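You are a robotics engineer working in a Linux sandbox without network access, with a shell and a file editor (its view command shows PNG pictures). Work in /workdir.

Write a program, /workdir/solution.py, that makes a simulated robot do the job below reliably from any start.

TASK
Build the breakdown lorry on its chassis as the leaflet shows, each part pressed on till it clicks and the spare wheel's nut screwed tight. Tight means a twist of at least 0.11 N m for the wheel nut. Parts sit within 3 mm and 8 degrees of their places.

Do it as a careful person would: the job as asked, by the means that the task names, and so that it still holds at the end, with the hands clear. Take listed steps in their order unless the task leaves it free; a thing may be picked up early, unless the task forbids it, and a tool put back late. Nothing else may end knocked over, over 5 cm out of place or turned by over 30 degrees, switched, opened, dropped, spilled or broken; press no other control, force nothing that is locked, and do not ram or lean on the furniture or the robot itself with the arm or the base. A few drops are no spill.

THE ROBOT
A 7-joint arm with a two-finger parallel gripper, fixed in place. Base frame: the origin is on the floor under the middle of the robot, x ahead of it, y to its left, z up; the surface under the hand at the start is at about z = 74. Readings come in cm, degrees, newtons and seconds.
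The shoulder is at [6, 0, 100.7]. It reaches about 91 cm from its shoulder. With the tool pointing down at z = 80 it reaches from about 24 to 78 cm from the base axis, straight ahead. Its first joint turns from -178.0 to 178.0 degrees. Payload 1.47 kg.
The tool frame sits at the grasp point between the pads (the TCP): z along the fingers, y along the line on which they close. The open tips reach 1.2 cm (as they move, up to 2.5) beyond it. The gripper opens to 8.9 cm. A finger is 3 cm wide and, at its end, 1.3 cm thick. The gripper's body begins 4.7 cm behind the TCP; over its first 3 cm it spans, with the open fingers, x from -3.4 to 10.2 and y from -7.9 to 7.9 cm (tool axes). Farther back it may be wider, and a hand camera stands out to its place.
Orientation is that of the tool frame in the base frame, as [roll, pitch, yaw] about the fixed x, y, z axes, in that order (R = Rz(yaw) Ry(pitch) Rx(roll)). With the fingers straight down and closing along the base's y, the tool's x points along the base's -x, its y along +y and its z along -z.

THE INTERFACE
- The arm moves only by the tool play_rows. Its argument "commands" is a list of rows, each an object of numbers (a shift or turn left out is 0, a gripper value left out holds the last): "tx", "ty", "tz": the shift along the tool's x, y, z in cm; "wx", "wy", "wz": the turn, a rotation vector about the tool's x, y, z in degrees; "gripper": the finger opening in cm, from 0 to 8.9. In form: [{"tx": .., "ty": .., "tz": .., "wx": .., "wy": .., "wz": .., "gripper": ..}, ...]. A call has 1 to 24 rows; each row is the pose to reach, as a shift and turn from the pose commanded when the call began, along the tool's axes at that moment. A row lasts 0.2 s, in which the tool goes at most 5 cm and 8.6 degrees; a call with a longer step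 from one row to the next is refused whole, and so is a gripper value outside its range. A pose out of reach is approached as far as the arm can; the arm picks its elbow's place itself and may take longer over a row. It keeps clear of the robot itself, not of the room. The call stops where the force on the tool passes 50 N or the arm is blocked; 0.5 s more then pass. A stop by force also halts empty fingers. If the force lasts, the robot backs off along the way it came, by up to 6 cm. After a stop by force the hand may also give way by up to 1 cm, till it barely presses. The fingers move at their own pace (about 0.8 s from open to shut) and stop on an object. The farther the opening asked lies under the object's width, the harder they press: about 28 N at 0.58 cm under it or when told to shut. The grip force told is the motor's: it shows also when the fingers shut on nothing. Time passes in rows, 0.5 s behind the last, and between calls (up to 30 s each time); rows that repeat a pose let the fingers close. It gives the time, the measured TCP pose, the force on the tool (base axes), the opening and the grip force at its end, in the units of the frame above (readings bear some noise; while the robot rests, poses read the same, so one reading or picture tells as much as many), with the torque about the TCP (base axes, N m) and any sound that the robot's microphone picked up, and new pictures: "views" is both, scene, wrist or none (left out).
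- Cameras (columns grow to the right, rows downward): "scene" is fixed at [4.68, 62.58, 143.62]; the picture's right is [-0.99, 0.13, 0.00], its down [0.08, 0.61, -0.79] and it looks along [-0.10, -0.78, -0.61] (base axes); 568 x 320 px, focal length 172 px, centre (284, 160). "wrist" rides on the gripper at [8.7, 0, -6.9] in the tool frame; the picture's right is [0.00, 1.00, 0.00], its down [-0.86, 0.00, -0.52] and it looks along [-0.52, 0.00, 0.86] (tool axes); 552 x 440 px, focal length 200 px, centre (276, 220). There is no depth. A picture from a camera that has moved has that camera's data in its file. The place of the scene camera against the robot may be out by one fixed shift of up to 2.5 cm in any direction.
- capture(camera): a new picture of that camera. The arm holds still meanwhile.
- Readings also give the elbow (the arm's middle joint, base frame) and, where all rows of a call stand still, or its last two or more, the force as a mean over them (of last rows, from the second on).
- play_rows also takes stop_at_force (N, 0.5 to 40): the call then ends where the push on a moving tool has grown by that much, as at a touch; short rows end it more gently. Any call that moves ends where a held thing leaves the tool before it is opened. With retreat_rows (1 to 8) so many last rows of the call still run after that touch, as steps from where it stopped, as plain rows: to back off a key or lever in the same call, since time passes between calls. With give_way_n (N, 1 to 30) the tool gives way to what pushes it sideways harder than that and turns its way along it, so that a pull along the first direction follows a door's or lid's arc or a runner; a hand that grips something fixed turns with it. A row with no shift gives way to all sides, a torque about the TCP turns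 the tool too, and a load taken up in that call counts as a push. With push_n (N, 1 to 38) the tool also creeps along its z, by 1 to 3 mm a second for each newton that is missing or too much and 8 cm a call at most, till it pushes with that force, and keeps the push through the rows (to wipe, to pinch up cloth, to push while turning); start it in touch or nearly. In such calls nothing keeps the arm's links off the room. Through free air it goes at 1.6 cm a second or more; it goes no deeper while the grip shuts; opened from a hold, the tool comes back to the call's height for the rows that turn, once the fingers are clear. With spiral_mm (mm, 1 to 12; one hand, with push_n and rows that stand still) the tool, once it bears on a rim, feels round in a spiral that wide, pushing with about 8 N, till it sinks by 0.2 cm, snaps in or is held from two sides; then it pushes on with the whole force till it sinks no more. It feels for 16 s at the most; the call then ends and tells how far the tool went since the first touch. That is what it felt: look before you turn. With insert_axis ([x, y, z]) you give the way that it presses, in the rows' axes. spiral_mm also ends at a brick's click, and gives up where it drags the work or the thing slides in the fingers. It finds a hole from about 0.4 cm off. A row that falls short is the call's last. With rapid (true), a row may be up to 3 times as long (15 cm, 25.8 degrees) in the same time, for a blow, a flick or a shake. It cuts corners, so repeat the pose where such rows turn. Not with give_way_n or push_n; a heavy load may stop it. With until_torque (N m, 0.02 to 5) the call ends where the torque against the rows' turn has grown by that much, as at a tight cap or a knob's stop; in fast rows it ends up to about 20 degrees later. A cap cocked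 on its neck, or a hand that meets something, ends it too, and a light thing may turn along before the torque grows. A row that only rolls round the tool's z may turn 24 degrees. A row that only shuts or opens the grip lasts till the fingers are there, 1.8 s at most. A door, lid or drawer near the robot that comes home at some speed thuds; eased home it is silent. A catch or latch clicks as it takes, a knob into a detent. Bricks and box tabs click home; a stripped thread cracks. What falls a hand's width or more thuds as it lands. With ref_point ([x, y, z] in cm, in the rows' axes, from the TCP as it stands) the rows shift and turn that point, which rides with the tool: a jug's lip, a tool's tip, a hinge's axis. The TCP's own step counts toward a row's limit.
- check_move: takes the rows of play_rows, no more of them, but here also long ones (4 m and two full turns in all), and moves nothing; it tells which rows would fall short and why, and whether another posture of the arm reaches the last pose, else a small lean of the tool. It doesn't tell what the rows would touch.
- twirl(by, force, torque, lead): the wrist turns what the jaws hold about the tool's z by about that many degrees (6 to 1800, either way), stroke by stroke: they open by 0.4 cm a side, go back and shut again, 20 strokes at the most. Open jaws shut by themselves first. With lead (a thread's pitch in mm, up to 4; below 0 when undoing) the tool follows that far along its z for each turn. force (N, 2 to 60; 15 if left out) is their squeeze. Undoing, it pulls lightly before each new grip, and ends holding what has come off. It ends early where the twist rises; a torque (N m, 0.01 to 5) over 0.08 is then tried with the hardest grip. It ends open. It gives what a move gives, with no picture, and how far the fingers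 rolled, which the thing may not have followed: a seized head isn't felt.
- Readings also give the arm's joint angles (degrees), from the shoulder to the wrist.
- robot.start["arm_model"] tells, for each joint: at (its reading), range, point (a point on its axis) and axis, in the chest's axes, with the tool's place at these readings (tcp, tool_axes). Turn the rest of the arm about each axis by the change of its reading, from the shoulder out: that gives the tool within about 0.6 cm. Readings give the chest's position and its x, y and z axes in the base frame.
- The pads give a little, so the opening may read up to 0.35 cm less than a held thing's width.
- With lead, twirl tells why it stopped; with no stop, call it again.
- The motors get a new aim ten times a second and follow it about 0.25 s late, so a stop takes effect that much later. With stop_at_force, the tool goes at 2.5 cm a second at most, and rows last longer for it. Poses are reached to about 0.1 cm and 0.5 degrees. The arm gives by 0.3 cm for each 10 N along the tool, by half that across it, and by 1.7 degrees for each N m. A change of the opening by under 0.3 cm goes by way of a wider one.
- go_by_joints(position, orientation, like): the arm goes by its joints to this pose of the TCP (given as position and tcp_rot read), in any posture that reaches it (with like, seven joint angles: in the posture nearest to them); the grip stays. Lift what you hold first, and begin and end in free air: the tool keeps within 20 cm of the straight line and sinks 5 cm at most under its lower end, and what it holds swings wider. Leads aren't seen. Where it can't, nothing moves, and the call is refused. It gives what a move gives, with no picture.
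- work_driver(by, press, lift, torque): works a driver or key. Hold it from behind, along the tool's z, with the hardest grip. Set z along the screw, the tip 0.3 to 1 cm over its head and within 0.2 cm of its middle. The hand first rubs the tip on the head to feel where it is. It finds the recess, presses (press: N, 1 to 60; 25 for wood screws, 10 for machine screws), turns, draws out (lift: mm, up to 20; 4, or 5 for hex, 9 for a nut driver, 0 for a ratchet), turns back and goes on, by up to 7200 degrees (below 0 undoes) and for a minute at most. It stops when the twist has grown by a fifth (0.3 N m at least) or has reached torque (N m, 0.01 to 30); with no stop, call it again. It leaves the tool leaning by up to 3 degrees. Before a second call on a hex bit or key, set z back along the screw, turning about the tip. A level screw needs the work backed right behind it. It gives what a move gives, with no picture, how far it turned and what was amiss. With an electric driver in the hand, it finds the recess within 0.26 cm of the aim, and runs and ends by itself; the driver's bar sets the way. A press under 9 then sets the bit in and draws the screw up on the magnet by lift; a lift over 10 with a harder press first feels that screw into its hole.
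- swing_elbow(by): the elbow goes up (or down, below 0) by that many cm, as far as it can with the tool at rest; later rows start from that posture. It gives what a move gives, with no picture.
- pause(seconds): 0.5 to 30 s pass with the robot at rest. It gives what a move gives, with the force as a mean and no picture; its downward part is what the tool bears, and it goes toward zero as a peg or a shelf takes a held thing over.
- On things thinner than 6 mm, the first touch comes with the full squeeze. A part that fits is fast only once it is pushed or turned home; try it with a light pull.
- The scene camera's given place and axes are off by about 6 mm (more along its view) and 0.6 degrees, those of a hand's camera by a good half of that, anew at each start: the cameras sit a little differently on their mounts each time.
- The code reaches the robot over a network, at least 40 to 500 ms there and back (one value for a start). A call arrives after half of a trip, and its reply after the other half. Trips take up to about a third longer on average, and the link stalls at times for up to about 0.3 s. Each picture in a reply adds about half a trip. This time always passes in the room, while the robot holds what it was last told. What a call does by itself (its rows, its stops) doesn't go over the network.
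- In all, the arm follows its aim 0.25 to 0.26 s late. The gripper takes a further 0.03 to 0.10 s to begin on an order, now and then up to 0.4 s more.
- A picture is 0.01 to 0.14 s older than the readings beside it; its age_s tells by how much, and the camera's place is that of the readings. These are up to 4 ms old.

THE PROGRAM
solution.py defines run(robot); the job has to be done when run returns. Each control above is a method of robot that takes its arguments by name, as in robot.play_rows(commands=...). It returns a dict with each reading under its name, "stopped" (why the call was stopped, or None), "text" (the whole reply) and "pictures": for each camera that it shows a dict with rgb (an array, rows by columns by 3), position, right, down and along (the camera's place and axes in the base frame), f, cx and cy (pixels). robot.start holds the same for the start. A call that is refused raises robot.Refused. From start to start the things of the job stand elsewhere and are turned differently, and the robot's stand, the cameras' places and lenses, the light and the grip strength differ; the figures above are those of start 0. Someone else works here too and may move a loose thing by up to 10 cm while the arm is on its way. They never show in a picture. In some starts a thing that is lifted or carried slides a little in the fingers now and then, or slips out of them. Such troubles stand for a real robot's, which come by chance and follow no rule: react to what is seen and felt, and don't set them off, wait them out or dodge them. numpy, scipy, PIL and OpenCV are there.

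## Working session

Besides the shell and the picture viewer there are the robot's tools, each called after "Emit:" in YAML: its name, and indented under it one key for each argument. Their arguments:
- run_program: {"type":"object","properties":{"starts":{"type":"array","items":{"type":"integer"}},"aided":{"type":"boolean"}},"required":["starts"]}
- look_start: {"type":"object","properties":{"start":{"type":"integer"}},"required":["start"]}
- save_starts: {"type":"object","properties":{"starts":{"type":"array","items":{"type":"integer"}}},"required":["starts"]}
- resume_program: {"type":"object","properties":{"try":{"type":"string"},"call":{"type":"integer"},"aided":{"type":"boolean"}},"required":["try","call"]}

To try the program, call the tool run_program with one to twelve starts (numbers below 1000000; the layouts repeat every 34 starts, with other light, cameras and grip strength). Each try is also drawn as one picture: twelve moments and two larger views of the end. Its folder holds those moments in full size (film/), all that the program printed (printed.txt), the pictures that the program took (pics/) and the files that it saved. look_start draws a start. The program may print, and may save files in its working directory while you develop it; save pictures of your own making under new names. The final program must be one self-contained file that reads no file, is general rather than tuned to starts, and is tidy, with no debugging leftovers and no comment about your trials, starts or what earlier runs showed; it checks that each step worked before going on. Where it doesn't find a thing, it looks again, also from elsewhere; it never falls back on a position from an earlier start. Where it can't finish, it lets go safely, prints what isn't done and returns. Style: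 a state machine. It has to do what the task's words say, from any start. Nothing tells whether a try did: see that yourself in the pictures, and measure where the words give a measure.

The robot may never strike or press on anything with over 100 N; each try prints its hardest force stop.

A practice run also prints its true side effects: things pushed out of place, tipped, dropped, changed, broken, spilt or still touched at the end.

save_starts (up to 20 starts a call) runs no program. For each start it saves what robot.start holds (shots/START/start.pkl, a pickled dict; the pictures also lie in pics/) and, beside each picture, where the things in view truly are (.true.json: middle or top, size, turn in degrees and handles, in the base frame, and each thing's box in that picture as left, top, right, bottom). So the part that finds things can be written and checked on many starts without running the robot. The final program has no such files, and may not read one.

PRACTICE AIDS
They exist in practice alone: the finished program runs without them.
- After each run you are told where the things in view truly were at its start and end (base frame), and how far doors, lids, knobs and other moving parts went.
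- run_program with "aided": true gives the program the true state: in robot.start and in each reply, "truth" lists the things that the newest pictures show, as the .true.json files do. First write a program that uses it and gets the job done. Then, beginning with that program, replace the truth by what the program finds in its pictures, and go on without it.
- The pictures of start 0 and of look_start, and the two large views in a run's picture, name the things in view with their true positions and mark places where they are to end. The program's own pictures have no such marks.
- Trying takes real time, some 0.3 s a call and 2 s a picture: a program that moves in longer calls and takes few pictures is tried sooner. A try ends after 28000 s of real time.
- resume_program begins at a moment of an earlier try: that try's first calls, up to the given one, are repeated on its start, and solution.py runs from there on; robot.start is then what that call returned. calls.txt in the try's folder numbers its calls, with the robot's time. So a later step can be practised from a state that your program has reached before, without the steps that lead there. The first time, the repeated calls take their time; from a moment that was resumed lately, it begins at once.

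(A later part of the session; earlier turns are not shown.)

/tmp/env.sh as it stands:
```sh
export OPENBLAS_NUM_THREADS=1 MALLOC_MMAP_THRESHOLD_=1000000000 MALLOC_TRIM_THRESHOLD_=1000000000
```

Emit:
run_program:
  starts: [9,16,20,21,23,24,26,27,29]
  aided: true

```text
start 9: the program ran to its end; ended at 1285 s after 383 calls; force stops 0; side effects: none; picture: runs/017_start9/film.png
truly, at the start (base frame, cm): spare wheel middle [56.5, 7.2, 75.0], turned 26.0 degrees; drive motor middle [19.9, 72.0, 75.8], turned -42.0 degrees; lorry bonnet middle [25.3, 75.5, 76.3], turned -45.0 degrees; front bumper middle [32.1, 36.9, 74.8], turned -19.0 degrees; dashboard middle [10.6, 64.8, 76.3], turned 87.0 degrees; lorry seat middle [24.2, 51.2, 76.4], turned -1.0 degrees; lorry seat middle [30.5, 45.0, 76.0], turned 92.0 degrees; lorry cab middle [32.4, 64.6, 78.1], turned -43.0 degrees; battery pack middle [11.1, 52.5, 75.3], turned 74.0 degrees; exhaust stack middle [54.8, 20.2, 78.3], turned -44.0 degrees; exhaust stack middle [59.0, 15.9, 78.3], turned -45.0 degrees; crane post middle [51.6, 27.9, 76.3], turned 53.0 degrees; crane jib middle [72.1, 1.6, 77.9], turned -26.0 degrees; light bar middle [87.0, 24.7, 74.9], turned 61.0 degrees; wheel nut middle [82.7, 9.8, 74.7], turned 74.0 degrees; cab parts tray middle [23.3, 64.4, 74.6], turned -45.0 degrees
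truly, at the end (base frame, cm): spare wheel middle [53.7, 40.9, 81.6], turned 101.0 degrees; lorry bonnet middle [41.7, 53.0, 82.5], turned -45.0 degrees; front bumper middle [38.3, 56.4, 81.4], turned -45.0 degrees; lorry cab middle [46.4, 48.3, 84.3], turned -45.0 degrees; battery pack middle [49.7, 45.0, 81.9], turned 135.0 degrees; exhaust stack middle [51.6, 47.4, 84.5], turned -46.0 degrees; exhaust stack middle [47.3, 43.1, 84.5], turned -45.0 degrees; crane post middle [58.1, 36.5, 82.9], turned 135.0 degrees; crane jib middle [59.1, 35.6, 88.5], turned -45.0 degrees; light bar middle [45.9, 48.9, 88.4], turned 135.0 degrees; wheel nut middle [53.8, 40.9, 83.4], turned 110.0 degrees; lorry chassis middle [48.8, 45.9, 78.9], turned -45.0 degrees; lorry leaflet middle [72.4, 66.6, 87.3], turned -46.0 degrees; crane parts tray middle [67.2, 20.5, 74.6], turned -45.0 degrees; cab parts tray middle [23.3, 64.4, 74.6], turned -45.0 degrees
The lorry is built.
mounted 15 pics 120 real 1355s waiting 933s

start 16: the program ran to its end; ended at 1386 s after 417 calls; force stops 0; side effects: none; picture: runs/017_start16/film.png
truly, at the start (base frame, cm): spare wheel middle [39.2, 34.7, 75.0], turned 121.0 degrees; drive motor middle [33.2, 51.3, 75.4], turned -97.0 degrees; lorry bonnet middle [61.3, 65.5, 76.3], turned -90.0 degrees; front bumper middle [42.8, 58.1, 75.2], turned -165.0 degrees; dashboard middle [36.0, 58.2, 75.9], turned -155.0 degrees; lorry seat middle [41.7, 42.5, 76.0], turned -77.0 degrees; lorry seat middle [44.1, 25.6, 76.0], turned 7.0 degrees; lorry cab middle [58.6, 52.8, 78.1], turned -88.0 degrees; battery pack middle [33.8, 42.8, 75.3], turned -130.0 degrees; exhaust stack middle [43.0, 5.5, 78.3], turned -89.0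 degrees; exhaust stack middle [43.0, -0.5, 78.3], turned -90.0 degrees; crane post middle [36.3, 13.2, 76.3], turned -153.0 degrees; crane jib middle [67.8, -14.9, 77.9], turned 176.0 degrees; light bar middle [33.1, -0.7, 74.9], turned 140.0 degrees; wheel nut middle [44.2, -20.2, 74.7], turned 54.0 degrees; crane parts tray middle [52.0, -3.0, 74.6], turned -90.0 degrees
truly, at the end (base frame, cm): spare wheel middle [57.0, 20.9, 81.6], turned -139.0 degrees; lorry bonnet middle [57.0, 38.0, 82.5], turned -90.0 degrees; front bumper middle [57.0, 42.7, 81.4], turned -90.0 degrees; dashboard middle [57.0, 32.7, 82.5], turned -90.0 degrees; lorry seat middle [55.6, 29.9, 82.6], turned -90.0 degrees; lorry cab middle [57.0, 31.3, 84.3], turned -90.0 degrees; battery pack middle [57.0, 26.7, 81.9], turned -90.0 degrees; exhaust stack middle [60.0, 27.0, 84.5], turned -90.0 degrees; exhaust stack middle [54.0, 27.0, 84.5], turned -89.0 degrees; crane post middle [57.0, 14.7, 82.9], turned -90.0 degrees; crane jib middle [57.0, 13.3, 88.5], turned -90.0 degrees; light bar middle [57.0, 32.1, 88.4], turned -90.0 degrees; wheel nut middle [57.0, 20.9, 83.4], turned 74.0 degrees; lorry chassis middle [57.0, 28.0, 78.9], turned -90.0 degrees; lorry leaflet middle [88.3, 29.7, 87.3], turned -91.0 degrees; crane parts tray middle [52.0, -3.0, 74.6], turned -90.0 degrees
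The lorry is built.
mounted 15 pics 123 real 1351s waiting 944s

start 20: the program ran to its end; ended at 1358 s after 398 calls; force stops 0; side effects: none; picture: runs/017_start20/film.png
truly, at the start (base frame, cm): spare wheel middle [44.7, -22.6, 75.0], turned 128.0 degrees; drive motor middle [43.6, 21.8, 75.4], turned -143.0 degrees; lorry bonnet middle [71.3, 30.5, 76.3], turned -90.0 degrees; front bumper middle [54.7, 27.0, 75.2], turned -43.0 degrees; dashboard middle [44.1, 41.0, 75.9], turned -72.0 degrees; lorry seat middle [56.7, 43.1, 76.0], turned -29.0 degrees; lorry seat middle [47.1, -7.3, 76.0], turned 11.0 degrees; lorry cab middle [68.6, 17.8, 78.1], turned -88.0 degrees; battery pack middle [38.3, 30.3, 75.3], turned 132.0 degrees; exhaust stack middle [53.0, -29.7, 78.3], turned -89.0 degrees; exhaust stack middle [53.1, -35.7, 78.3], turned -89.0 degrees; crane post middle [43.5, -46.9, 76.3], turned -116.0 degrees; crane jib middle [68.3, -47.0, 78.3], turned -177.0 degrees; light bar middle [71.0, -31.3, 75.3], turned 0.0 degrees; wheel nut middle [52.4, -39.6, 75.1], turned -109.0 degrees; cab parts tray middle [62.0, 24.0, 74.6], turned -90.0 degrees
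truly, at the end (base frame, cm): spare wheel middle [67.0, -14.1, 81.6], turned 146.0 degrees; lorry bonnet middle [66.9, 3.0, 82.5], turned -89.0 degrees; front bumper middle [66.9, 7.7, 81.4], turned -90.0 degrees; lorry cab middle [66.9, -3.7, 84.3], turned -90.0 degrees; battery pack middle [67.0, -8.3, 81.9], turned 90.0 degrees; exhaust stack middle [70.0, -8.0, 84.5], turned -89.0 degrees; exhaust stack middle [64.0, -8.0, 84.5], turned -90.0 degrees; crane post middle [67.0, -20.3, 82.9], turned -90.0 degrees; crane jib middle [67.0, -21.6, 88.5], turned -90.0 degrees; light bar middle [66.9, -2.9, 88.4], turned -90.0 degrees; wheel nut middle [67.0, -14.1, 83.4], turned -96.0 degrees; lorry chassis middle [67.0, -7.0, 78.9], turned -90.0 degrees; lorry leaflet middle [98.3, -8.8, 87.3], turned -94.0 degrees; crane parts tray middle [62.1, -38.2, 74.6], turned -90.0 degrees; cab parts tray middle [62.0, 24.0, 74.6], turned -90.0 degrees
The lorry is built.
mounted 15 pics 127 real 1350s waiting 954s

start 21: the program ran to its end; ended at 1047 s after 328 calls; force stops 0; side effects: none; picture: runs/017_start21/film.png
truly, at the start (base frame, cm): spare wheel middle [29.1, -17.6, 75.0], turned -120.0 degrees; drive motor middle [42.9, 33.4, 75.8], turned -176.0 degrees; lorry bonnet middle [61.3, 40.5, 76.3], turned -90.0 degrees; front bumper middle [33.1, 14.4, 74.8], turned -67.0 degrees; dashboard middle [45.1, 43.0, 76.3], turned -169.0 degrees; lorry seat middle [33.0, 27.6, 76.0], turned -3.0 degrees; lorry seat middle [35.4, 36.8, 76.0], turned -136.0 degrees; lorry cab middle [58.6, 27.8, 78.1], turned -88.0 degrees; battery pack middle [41.5, 10.4, 75.3], turned -23.0 degrees; exhaust stack middle [43.0, -19.5, 78.3], turned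 -89.0 degrees; exhaust stack middle [43.0, -25.5, 78.3], turned -90.0 degrees; crane post middle [55.6, -43.2, 76.3], turned -50.0 degrees; crane jib middle [60.3, -33.9, 78.3], turned -88.0 degrees; light bar middle [43.7, 2.5, 74.9], turned -45.0 degrees; wheel nut middle [41.9, -44.3, 74.7], turned 34.0 degrees; crane parts tray middle [52.0, -28.0, 74.6], turned -90.0 degrees
truly, at the end (base frame, cm): spare wheel middle [56.9, -4.1, 81.6], turned -105.0 degrees; lorry bonnet middle [57.0, 13.0, 82.5], turned -90.0 degrees; front bumper middle [57.0, 17.7, 81.4], turned -90.0 degrees; lorry cab middle [57.0, 6.3, 84.3], turned -90.0 degrees; battery pack middle [57.0, 1.7, 81.9], turned -90.0 degrees; exhaust stack middle [60.0, 2.0, 84.5], turned -90.0 degrees; exhaust stack middle [54.0, 2.0, 84.5], turned -91.0 degrees; crane post middle [56.9, -10.3, 82.9], turned -90.0 degrees; crane jib middle [57.0, -11.7, 88.5], turned -90.0 degrees; light bar middle [57.0, 7.1, 88.4], turned 90.0 degrees; wheel nut middle [57.0, -4.1, 83.4], turned 44.0 degrees; lorry chassis middle [57.0, 3.0, 78.9], turned -90.0 degrees; lorry leaflet middle [88.5, 10.5, 87.3], turned -88.0 degrees; crane parts tray middle [52.0, -28.0, 74.6], turned -90.0 degrees; cab parts tray middle [52.0, 34.0, 74.6], turned -90.0 degrees
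The lorry is built.
mounted 15 pics 105 real 1159s waiting 798s

start 23: the program ran to its end; ended at 631 s after 236 calls; force stops 0; side effects: none; picture: runs/017_start23/film.png
truly, at the start (base frame, cm): spare wheel middle [50.0, -46.1, 75.0], turned -106.0 degrees; drive motor middle [55.3, 16.4, 75.4], turned 5.0 degrees; lorry bonnet middle [71.3, 40.5, 76.3], turned -90.0 degrees; front bumper middle [47.5, 22.6, 74.8], turned -168.0 degrees; dashboard middle [52.8, 41.3, 76.3], turned 62.0 degrees; lorry seat middle [41.3, 36.4, 76.0], turned 74.0 degrees; lorry seat middle [51.1, 9.8, 76.0], turned 101.0 degrees; lorry cab middle [68.6, 27.8, 78.1], turned -88.0 degrees; battery pack middle [43.4, 7.8, 75.3], turned 44.0 degrees; exhaust stack middle [53.0, -19.5, 78.3], turned -89.0 degrees; exhaust stack middle [53.0, -25.5, 78.3], turned -90.0 degrees; crane post middle [46.6, -25.1, 76.3], turned 116.0 degrees; crane jib middle [70.3, -33.9, 78.3], turned -88.0 degrees; light bar middle [71.0, -21.2, 75.3], turned 0.0 degrees; wheel nut middle [49.2, -4.6, 74.7], turned -76.0 degrees; crane parts tray middle [62.0, -28.0, 74.6], turned -90.0 degrees
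truly, at the end (base frame, cm): spare wheel middle [50.0, -46.1, 75.0], turned -106.0 degrees; drive motor middle [67.0, 13.0, 82.1], turned -90.0 degrees; lorry bonnet middle [72.1, 40.7, 76.3], turned -88.0 degrees; front bumper middle [47.5, 22.5, 74.8], turned -167.0 degrees; lorry cab middle [67.0, 6.3, 84.3], turned -90.0 degrees; exhaust stack middle [53.0, -19.5, 78.3], turned -89.0 degrees; exhaust stack middle [53.0, -25.5, 78.3], turned -90.0 degrees; crane post middle [46.6, -25.1, 76.3], turned 116.0 degrees; crane jib middle [70.3, -33.9, 78.3], turned -88.0 degrees; light bar middle [71.0, -21.2, 75.3], turned 0.0 degrees; wheel nut middle [49.2, -4.6, 74.7], turned -76.0 degrees; lorry chassis middle [67.0, 3.0, 78.9], turned -90.0 degrees; cab parts tray middle [63.1, 33.8, 74.6], turned -88.0 degrees
Held up in carry: out of reach.
Held up in carry: out of reach.
Held up in carry: out of reach.
Held up in carry: out of reach.
Held up in carry: out of reach.
Held up in carry: out of reach.
Held up in carry: out of reach.
Held up in carry: out of reach.
Held up in carry: out of reach.
Held up in carry: out of reach.
Held up in carry: out of reach.
Held up in carry: out of reach.
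Held up in carry: out of reach.
Held up in carry: out of reach.
Held up in carry: out of reach.
Held up in carry: out of reach.
Held up in carry: out of reach.
Held up in carry: out of reach.
Held up in carry: out of reach.
Held up in carry: out of reach.
Giving up: the arm is blocked.
Not done: bumper, bonnet, spare wheel, wheel nut, light bar, exhaust stack, exhaust stack, crane post, crane jib.
mounted 6 pics 58 real 772s waiting 485s

start 24: the program ran to its end; ended at 1237 s after 370 calls; force stops 0; side effects: none; picture: runs/017_start24/film.png
truly, at the start (base frame, cm): spare wheel middle [34.6, 7.0, 75.0], turned -55.0 degrees; drive motor middle [31.1, 36.1, 75.4], turned -35.0 degrees; lorry bonnet middle [61.3, 40.5, 76.3], turned -90.0 degrees; front bumper middle [42.3, 39.2, 75.2], turned 2.0 degrees; dashboard middle [48.9, 41.5, 76.3], turned 2.0 degrees; lorry seat middle [45.1, 9.8, 76.0], turned -125.0 degrees; lorry seat middle [34.6, 28.3, 76.0], turned -132.0 degrees; lorry cab middle [58.6, 27.8, 78.1], turned -88.0 degrees; battery pack middle [44.5, 15.6, 75.3], turned 133.0 degrees; exhaust stack middle [43.0, -19.5, 78.3], turned -89.0 degrees; exhaust stack middle [43.0, -25.5, 78.3], turned -90.0 degrees; crane post middle [34.8, -46.0, 76.3], turned 8.0 degrees; crane jib middle [67.1, -40.9, 77.9], turned 176.0 degrees; light bar middle [54.9, -38.4, 75.3], turned 67.0 degrees; wheel nut middle [38.0, -10.8, 74.7], turned 124.0 degrees; cab parts tray middle [52.0, 34.0, 74.6], turned -90.0 degrees
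truly, at the end (base frame, cm): spare wheel middle [56.9, -4.2, 81.6], turned -51.0 degrees; lorry bonnet middle [57.0, 13.0, 82.5], turned -90.0 degrees; front bumper middle [57.0, 17.7, 81.4], turned -90.0 degrees; lorry cab middle [57.0, 6.3, 84.3], turned -90.0 degrees; battery pack middle [57.0, 1.7, 81.9], turned 90.0 degrees; exhaust stack middle [54.0, 2.0, 84.5], turned -90.0 degrees; exhaust stack middle [60.0, 2.0, 84.5], turned -90.0 degrees; crane post middle [57.0, -10.3, 82.9], turned 90.0 degrees; crane jib middle [57.0, -11.7, 88.5], turned -90.0 degrees; light bar middle [57.0, 7.1, 88.4], turned 89.0 degrees; wheel nut middle [57.0, -4.1, 83.4], turned 137.0 degrees; lorry chassis middle [57.0, 3.0, 78.9], turned -90.0 degrees; lorry leaflet middle [89.0, 1.8, 87.3], turned -88.0 degrees; crane parts tray middle [52.0, -28.0, 74.6], turned -90.0 degrees; cab parts tray middle [52.0, 34.0, 74.6], turned -90.0 degrees
Held up in approach: stopped in row 11: the force on the tool changed by as much as was asked; the commanded pose now lies on the row's line, as far along as the tool got.
The lorry is built.
mounted 15 pics 113 real 1275s waiting 903s

start 26: the program ran to its end; ended at 1291 s after 417 calls; force stops 0; side effects: none; picture: runs/017_start26/film.png
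truly, at the start (base frame, cm): spare wheel middle [51.8, -37.0, 75.4], turned -87.0 degrees; drive motor middle [55.0, 26.8, 75.8], turned -87.0 degrees; lorry bonnet middle [61.3, 25.5, 76.3], turned -90.0 degrees; front bumper middle [35.2, 15.2, 74.8], turned -10.0 degrees; dashboard middle [46.7, 24.7, 76.3], turned 25.0 degrees; lorry seat middle [34.5, 27.3, 76.0], turned -116.0 degrees; lorry seat middle [46.7, 1.3, 76.0], turned -119.0 degrees; lorry cab middle [58.6, 12.8, 78.1], turned -88.0 degrees; battery pack middle [42.7, -4.6, 75.3], turned 131.0 degrees; exhaust stack middle [43.0, -34.5, 78.3], turned -89.0 degrees; exhaust stack middle [43.0, -40.5, 78.3], turned -90.0 degrees; crane post middle [45.1, -22.9, 76.3], turned -55.0 degrees; crane jib middle [34.5, -44.8, 77.9], turned -136.0 degrees; light bar middle [54.9, -51.2, 75.3], turned 99.0 degrees; wheel nut middle [35.6, -33.2, 74.7], turned -5.0 degrees; lorry chassis middle [57.0, -12.0, 78.9], turned -90.0 degrees
truly, at the end (base frame, cm): spare wheel middle [56.9, -19.2, 81.6], turned -91.0 degrees; lorry bonnet middle [56.9, -2.0, 82.5], turned -90.0 degrees; front bumper middle [56.8, 2.7, 81.4], turned -90.0 degrees; lorry cab middle [56.9, -8.7, 84.3], turned -90.0 degrees; battery pack middle [56.9, -13.3, 81.9], turned 90.0 degrees; exhaust stack middle [59.9, -13.0, 84.5], turned -91.0 degrees; exhaust stack middle [53.9, -13.0, 84.5], turned -90.0 degrees; crane post middle [57.0, -25.3, 82.9], turned -90.0 degrees; crane jib middle [57.0, -26.6, 88.5], turned -90.0 degrees; light bar middle [56.9, -7.9, 88.4], turned 90.0 degrees; wheel nut middle [56.9, -19.1, 83.4], turned 27.0 degrees; lorry chassis middle [56.9, -12.0, 78.9], turned -90.0 degrees; lorry leaflet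 middle [89.0, -12.2, 87.3], turned -88.0 degrees; crane parts tray middle [52.0, -43.0, 74.6], turned -90.0 degrees; cab parts tray middle [52.0, 19.0, 74.6], turned -90.0 degrees
The lorry is built.
mounted 15 pics 138 real 1454s waiting 1027s

start 27: the program ran to its end; ended at 1106 s after 368 calls; force stops 0; side effects: none; picture: runs/017_start27/film.png
truly, at the start (base frame, cm): spare wheel middle [56.8, -22.0, 75.4], turned -87.0 degrees; drive motor middle [38.3, 36.7, 75.4], turned 113.0 degrees; lorry bonnet middle [66.3, 40.5, 76.3], turned -90.0 degrees; front bumper middle [47.3, 39.2, 75.2], turned 2.0 degrees; dashboard middle [47.3, 26.0, 76.3], turned 104.0 degrees; lorry seat middle [49.8, 31.8, 76.4], turned 115.0 degrees; lorry seat middle [44.4, 6.3, 76.0], turned -21.0 degrees; lorry cab middle [38.5, 27.1, 77.7], turned 80.0 degrees; battery pack middle [42.3, 16.2, 75.3], turned -160.0 degrees; exhaust stack middle [48.0, -19.5, 78.3], turned -89.0 degrees; exhaust stack middle [48.0, -25.5, 78.3], turned -90.0 degrees; crane post middle [59.7, -44.9, 76.3], turned 106.0 degrees; crane jib middle [65.4, -33.8, 78.3], turned -88.0 degrees; light bar middle [37.7, -17.7, 74.9], turned -127.0 degrees; wheel nut middle [38.3, -10.3, 74.7], turned -83.0 degrees; cab parts tray middle [57.0, 34.0, 74.6], turned -90.0 degrees
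truly, at the end (base frame, cm): spare wheel middle [61.9, -4.1, 81.6], turned -91.0 degrees; lorry bonnet middle [62.0, 13.0, 82.5], turned -90.0 degrees; front bumper middle [62.0, 17.7, 81.4], turned -90.0 degrees; lorry cab middle [62.0, 6.3, 84.3], turned -90.0 degrees; battery pack middle [62.0, 1.7, 81.9], turned -90.0 degrees; exhaust stack middle [65.0, 2.0, 84.5], turned -90.0 degrees; exhaust stack middle [59.0, 2.0, 84.5], turned -82.0 degrees; crane post middle [62.0, -10.3, 82.9], turned 90.0 degrees; crane jib middle [61.9, -11.6, 88.5], turned -90.0 degrees; light bar middle [62.0, 7.1, 88.4], turned -90.0 degrees; wheel nut middle [62.0, -4.1, 83.4], turned -101.0 degrees; lorry chassis middle [62.0, 3.0, 78.9], turned -90.0 degrees; lorry leaflet middle [94.3, 7.6, 87.3], turned -92.0 degrees; crane parts tray middle [57.0, -28.0, 74.6], turned -90.0 degrees; cab parts tray middle [57.0, 34.0, 74.6], turned -90.0 degrees
The lorry is built.
mounted 15 pics 110 real 1247s waiting 903s

start 29: the program ran to its end; ended at 1109 s after 354 calls; force stops 0; side effects: none; picture: runs/017_start29/film.png
truly, at the start (base frame, cm): spare wheel middle [61.7, -21.9, 75.4], turned -83.0 degrees; drive motor middle [65.0, 41.8, 75.8], turned -87.0 degrees; lorry bonnet middle [41.5, 36.8, 75.9], turned 95.0 degrees; front bumper middle [54.1, 34.4, 75.2], turned -79.0 degrees; dashboard middle [44.6, 17.3, 75.9], turned 21.0 degrees; lorry seat middle [53.8, 14.4, 76.0], turned -25.0 degrees; lorry seat middle [56.5, 39.7, 76.4], turned 120.0 degrees; lorry cab middle [53.1, 2.7, 77.7], turned 5.0 degrees; battery pack middle [44.1, 6.3, 75.3], turned 65.0 degrees; exhaust stack middle [52.7, -20.0, 78.3], turned -85.0 degrees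; exhaust stack middle [53.2, -26.0, 78.3], turned -86.0 degrees; crane post middle [42.8, -15.5, 76.3], turned -45.0 degrees; crane jib middle [71.7, -37.3, 78.3], turned 17.0 degrees; light bar middle [78.8, -11.7, 74.9], turned -85.0 degrees; wheel nut middle [56.9, -7.2, 74.7], turned 22.0 degrees; lorry chassis middle [67.0, 3.0, 78.9], turned -90.0 degrees
truly, at the end (base frame, cm): spare wheel middle [66.9, -4.1, 81.6], turned -84.0 degrees; lorry bonnet middle [67.0, 13.0, 82.5], turned -90.0 degrees; front bumper middle [67.0, 17.7, 81.4], turned -90.0 degrees; lorry cab middle [67.0, 6.3, 84.3], turned -90.0 degrees; battery pack middle [66.9, 1.7, 81.9], turned 90.0 degrees; exhaust stack middle [63.9, 2.0, 84.5], turned -90.0 degrees; exhaust stack middle [69.9, 2.0, 84.5], turned -91.0 degrees; crane post middle [66.9, -10.3, 82.9], turned -90.0 degrees; crane jib middle [66.9, -11.6, 88.5], turned -90.0 degrees; light bar middle [67.0, 7.1, 88.4], turned -89.0 degrees; wheel nut middle [66.9, -4.1, 83.4], turned 96.0 degrees; lorry chassis middle [66.9, 3.0, 78.9], turned -90.0 degrees; lorry leaflet middle [97.8, -1.2, 87.3], turned -92.0 degrees; crane parts tray middle [62.3, -27.8, 74.6], turned -86.0 degrees; cab parts tray middle [62.0, 34.0, 74.6], turned -90.0 degrees
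The lorry is built.
mounted 15 pics 110 real 1260s waiting 904s
```

```bash
cd /workdir; . /tmp/env.sh; python dev/summ.py 017 all | cut -c1-190
```

```text
16
  bonnet: [178 545s] grip>choose gap 8.88 force 0.0 
  bonnet: [191 598s] grip>choose gap 8.91 force 0.0 
  bonnet: [208 661s] align>set_down chassis [0. 0. 0.] est-true [0.05 0.02 0.08] -0.3 tilt 0 hand 0.53 n704 
  spare wheel:  ! 245 carry stopped in row 11: the held thing left the tool; thud [0.7, -1.4, -0.1] [55.27, 22.56, 91.65] LEFT 
  spare wheel: [245 770s] carry RAISED Dropped() [ 46.5 17.9 -24.4 104.3 8.3 59.9 78.9] [55.27 22.56 91.65] spare 15.6 
  spare wheel: [246 772s] dropped>look_round 
  spare wheel: [251 786s] look_round>choose +spare wheel[45.63 30.52 74.96]up1.0s0.70 
  wheel nut: [298 918s] press>feel off [-0.01 -0.01 0.99] F [-0.6 -1.6 0.2] 
20
  battery pack: [28 129s] align>press chassis [-0. -0.03 0.06] est-true [ 0.01 -0.02 0.09] -0.3 tilt 0 hand 0.87 n707 SLID [-0. 0.3 0. ] track 0.73 
  dashboard: [70 241s] align>press chassis [0.01 0.03 0.31] est-true [0.19 0.03 0.18] -0.3 tilt 2 hand 0.89 n839 SLID [0.07 0.1 2. ] track 0.72 
  seat:  ! 88 carry stopped in row 15: the held thing left the tool; thud [-0.7, 1.2, -0.3] [60.91, -5.85, 89.36] LEFT 
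  seat: [88 295s] carry RAISED Dropped() [ 1. 19.8 -7.8 104. 2.9 56.3 57.1] [60.91 -5.85 89.36] spare 15.4 
  seat: [89 296s] dropped>look_round 
  seat: [94 312s] look_round>choose +seat[ 56.25 -11.12 75.99]up1.0s0.58 
  seat: [106 353s] align>press chassis [-0.01 0.05 -0.07] est-true [-0. 0.06 0.12] 0.1 tilt 2 hand 0.72 n786 SLID [-0. 0.3 0. ] track 0.77 
  seat: [129 422s] align>set_down chassis [0. 0. 0.] est-true [-0.23 0.11 0.18] -0.0 tilt 10 hand 0.91 n790 
  wheel nut: [238 761s] approach>choose above 0.00 
  wheel nut: [241 772s] locate>choose -wheel nut +wheel nut[ 55.01 -45.58 75.16]up1.0s0.70 
  crane jib: [367 1271s] align>set_down chassis [0. 0. 0.] est-true [-0.04 -0.08 -0.05] -0.9 tilt 0 hand 0.88 n744 
21

23
  cab: [131 378s] locate>choose -cab 
  cab: [131 378s] choose>look_round ==== cab try 2 
  cab: [136 399s] look_round>choose +cab[64.03 31.75 78.09]up1.0s0.78 
  bumper: [172 518s] carry RAISED Blocked('out of reach') [ 7.6 9.2 15. 141.9 94.8 23.6 48.2] [47.01 20.92 80.57] spare 36.8 
  bumper: [175 526s] carry RAISED Blocked('out of reach') [ 26.6 -3.7 0.7 109.5 -0.1 74.3 0. ] [ 46.86 21.03 103.71] spare 17.5 
  bumper: [178 530s] carry RAISED Blocked('out of reach') [ 26.2 -3.7 1.2 109.5 0. 74.3 0.2] [ 46.84 21.13 103.72] spare 17.5 
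  bumper: [181 535s] carry RAISED Blocked('out of reach') [ 25.9 -3.9 1.6 109.6 0. 74.3 -0.1] [ 46.72 21.22 103.74] spare 17.6 
  bumper: [184 540s] carry RAISED Blocked('out of reach') [ 25.5 -3.9 1.9 109.6 0.1 74.3 -0.3] [ 46.75 21.14 103.77] spare 17.6 
  bumper: [187 545s] carry RAISED Blocked('out of reach') [ 25.1 -3.9 2.3 109.7 0.1 74.3 -0.4] [ 46.74 21.08 103.75] spare 17.6 
  bumper: [190 550s] carry RAISED Blocked('out of reach') [ 24.7 -3.8 2.6 109.6 0.1 74.3 0.1] [ 46.81 21.12 103.71] spare 17.5 
  bumper: [193 555s] carry RAISED Blocked('out of reach') [ 24.3 -3.8 2.9 109.6 0.1 74.2 0. ] [ 46.83 21.09 103.73] spare 17.6 
  bumper: [196 560s] carry RAISED Blocked('out of reach') [ 23.9 -4. 3.2 109.8 0.1 74.2 -0.1] [ 46.76 20.98 103.76] spare 17.6 
  bumper: [199 564s] carry RAISED Blocked('out of reach') [ 23.6 -4.1 3.5 109.9 0.2 74.2 -0.1] [ 46.71 20.95 103.74] spare 17.7 
  bumper: [202 569s] carry RAISED Blocked('out of reach') [ 23.3 -3.9 3.8 109.8 0.2 74.2 -0.1] [ 46.83 20.96 103.67] spare 17.7 
  bumper: [205 574s] carry RAISED Blocked('out of reach') [ 22.9 -3.9 4. 109.7 0.2 74.3 -0.3] [ 46.88 20.9 103.7 ] spare 17.6 
  bumper: [208 579s] carry RAISED Blocked('out of reach') [ 22.6 -3.7 4.3 109.5 0.2 74.3 -0.3] [ 46.96 20.92 103.72] spare 17.5 
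  bumper: [211 584s] carry RAISED Blocked('out of reach') [ 22.4 -3.6 4.6 109.4 0.2 74.2 -0.3] [ 47. 20.96 103.73] spare 17.5 
  bumper: [214 588s] carry RAISED Blocked('out of reach') [ 22.1 -3.6 4.8 109.4 0.2 74.2 -0.3] [ 47.02 20.95 103.7 ] spare 17.5 
  bumper: [217 593s] carry RAISED Blocked('out of reach') [ 21.8 -3.5 5.1 109.3 0.2 74.2 -0.3] [ 47.08 21.01 103.69] spare 17.4 
  bumper: [220 598s] carry RAISED Blocked('out of reach') [ 21.6 -3.7 5.4 109.4 0.3 74.3 -0.3] [ 46.98 20.94 103.74] spare 17.5 
  bumper: [223 603s] carry RAISED Blocked('out of reach') [ 21.3 -3.6 5.6 109.3 0.3 74.3 -0.4] [ 47. 20.94 103.73] spare 17.5 
  bumper: [226 608s] carry RAISED Blocked('out of reach') [ 21.1 -3.5 5.9 109.3 0.3 74.2 -0.3] [ 47.02 21.01 103.7 ] spare 17.5 
  bumper: [229 613s] carry RAISED Blocked('out of reach') [ 20.8 -3.5 6.1 109.3 0.3 74.2 -0.3] [ 47.06 21. 103.7 ] spare 17.4 
  bumper: [229 613s] recover RAISED Unfinished('the arm is blocked') [ 20.8 -3.5 6.1 109.3 0.3 74.2 -0.3] [ 47.06 21. 103.7 ] spare 17.4 
24
  bumper: [154 466s] align>press chassis [ 0. -0.03 0.17] est-true [ 0.01 -0.03 -0.01] 0.0 tilt 0 hand 0.77 n743 SLID [0. 0.18 0. ] track 0.63 
  light bar: [236 854s] approach RAISED Blocked("stopped in row 11: the force on the tool changed by as much as was asked; the commanded pose now lies on the row's line, as far along 
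  crane jib: [338 1146s] align>set_down chassis [0. 0. 0.] est-true [ 0.03 0.04 -0.02] 0.1 tilt 0 hand 0.86 n892 
26
  seat: [119 339s] align>press chassis [ 0. 0.02 -0.04] est-true [-1.42 0.03 0.2 ] -0.1 tilt 0 hand 0.39 n787 SLID [ -1.43 -0.17 -23. ] track 0.63 
  seat: [124 348s] press>feel off [0.15 0.01 0.74] F [0. 0.4 1.2] 
  seat: [125 354s] feel>back_off off [0.59 0.34 0.13] F [-0.7 -0.34 7.59] 
  seat: [128 360s] align>press chassis [-0.03 0.01 0.06] est-true [-0.7 0. 0.09] 0.1 tilt 23 hand 0.31 n787 SLID [ -1.43 -0.17 -23. ] track 0.68 
  seat: [133 369s] press>feel off [ 0.14 -0.05 0.73] F [ 0.3 -0.8 2.6] 
  seat: [134 376s] feel>back_off off [0.57 0.26 0.09] F [-1.02 -0.51 7.48] 
  seat: [135 378s] back_off>put_back 
  seat: [137 384s] align>set_down chassis [0. 0. 0.] est-true [-0.56 0.31 0.09] 0.3 tilt 23 hand 0.39 n787 SLID [ -1.43 -0.17 -23. ] 
  seat: [144 404s] locate>choose -seat +seat[48.29 0.1 75.99]up1.0s0.82 
  seat: [155 442s] align>put_back chassis [ 0. 0.01 -0.01] est-true [-0.01 0.01 0.07] 0.1 tilt 0 hand 0.12 n643 track 0.64 
  seat: [157 448s] align>set_down chassis [0. 0. 0.] est-true [0.02 0.03 0.08] 0.4 tilt 1 hand 0.36 n643 
  seat: [161 458s] choose>search ==== seat try 5 
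  seat: [176 499s] search>choose -light bar -exhaust stack -spare wheel -exhaust stack +seat[48.18 0.11 75.99]up1.0s0.73 +exhaust stack[ 42.95 -34.52 78.31]up1.0s0.62 +exhaust st
  seat: [189 556s] align>press chassis [ 0.01 -0.03 -0. ] est-true [ 0.12 -0.06 -0.11] 0.2 tilt 0 hand 0.50 n685 SLID [0.09 0.16 2. ] track 0.68 
  spare wheel: [280 796s] press>feel off [ 0.01 -0. 1.11] F [1.2 2.1 1. ] 
27
  battery pack: [30 113s] align>press chassis [-0.05 0.01 0.02] est-true [-0.06 0.01 0.03] 0.0 tilt 0 hand 0.96 n746 SLID [-0.06 0.24 -2. ] track 0.62 
  seat: [99 281s] align>press chassis [ 0.03 0.04 -0.06] est-true [-0.04 0. -0.06] -0.3 tilt 1 hand 0.67 n756 SLID [0.09 0.29 3. ] track 0.64 
  wheel nut: [229 625s] grip>choose gap 4.37 force 0.0 
  wheel nut: [232 634s] locate>choose -wheel nut +wheel nut[39.94 -2.11 74.76]up1.0s0.77 
29
  seat: [103 303s] locate>choose -seat +seat[59.49 43.25 76.38]up1.0s0.74 
  cab: [143 416s] align>press chassis [ 0.02 -0.05 -0.02] est-true [-0.02 -0.08 0.16] -0.1 tilt 0 hand 0.80 n886 SLID [0.11 0.72 1. ] track 0.67 
  wheel nut: [236 657s] press>feel off [-0. 0.09 1.13] F [-0.3 0.4 0. ] 
9
  battery pack: [22 105s] locate>prepare -dashboard +exhaust stack[53.59 67.33 74.77]up-0.0s0.57 views 2 score 0.76 up 1.00 est-true [-0.01 -0. -0. ] 0.3 tilt 0 lead 235 
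  drive motor: [42 168s] locate>prepare +dashboard[10.58 64.93 76.33]up1.0s0.69 views 2 score 0.72 up 1.00 est-true [ 0.03 -0. 0. ] -0.4 tilt 0 lead 183 
  cab: [122 381s] locate>prepare -exhaust stack views 2 score 0.77 up 1.00 est-true [0. 0.03 0. ] -0.5 tilt 0 lead 1383 
  bumper: [144 445s] locate>prepare +exhaust stack[54.58 20.18 78.31]up1.0s0.65 views 2 score 0.81 up 1.00 est-true [-0.04 0.03 0.01] 0.0 tilt 0 lead 74 
  bonnet: [173 539s] align>set_down chassis [0. 0. 0.] est-true [-0.05 0.05 0.03] 0.2 tilt 0 hand 0.87 n846 
  wheel nut: [234 729s] align>set_down chassis [0. 0. 0.] est-true [-0.01 0.04 -0.05] 0.0 tilt 0 hand 0.71 n834 
  light bar: [276 996s] align>set_down chassis [0. 0. 0.] est-true [ 0.06 -0.02 -0. ] -2.0 tilt 2 hand 0.89 n740 
cal 9 [0.61 0.65] ['0.6 16 ', '0.61 27 ', '0.64 24 ', '0.64 26 ', '0.65 29 ']
score 143 [0.62 0.74] ['0.57 24 spare wheel', '0.59 24 exhaust stack', '0.59 29 spare wheel', '0.6 16 spare wheel', '0.6 20 spare wheel']
lead 143 [ 79.2 226. ] ['32 20 seat', '48 16 bumper', '53 29 dashboard', '58 16 crane post', '59 27 bumper']
above 143 [0.55 0.71] ['0 20 wheel nut', '0.52 21 exhaust stack', '0.53 26 drive motor', '0.53 26 exhaust stack', '0.53 27 exhaust stack']
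hand 138 [0.61 0.81] ['0.12 26 seat', '0.31 26 seat', '0.36 26 seat', '0.39 26 seat', '0.39 26 seat']
track 139 [0.61 0.66] ['0.54 16 drive motor', '0.56 16 crane post', '0.56 26 exhaust stack', '0.57 27 exhaust stack', '0.58 16 crane jib']
shown 126 [0.54 0.66] ['0.41 26 battery pack', '0.41 27 battery pack', '0.47 29 wheel nut', '0.5 29 battery pack', '0.51 16 spare wheel']
```

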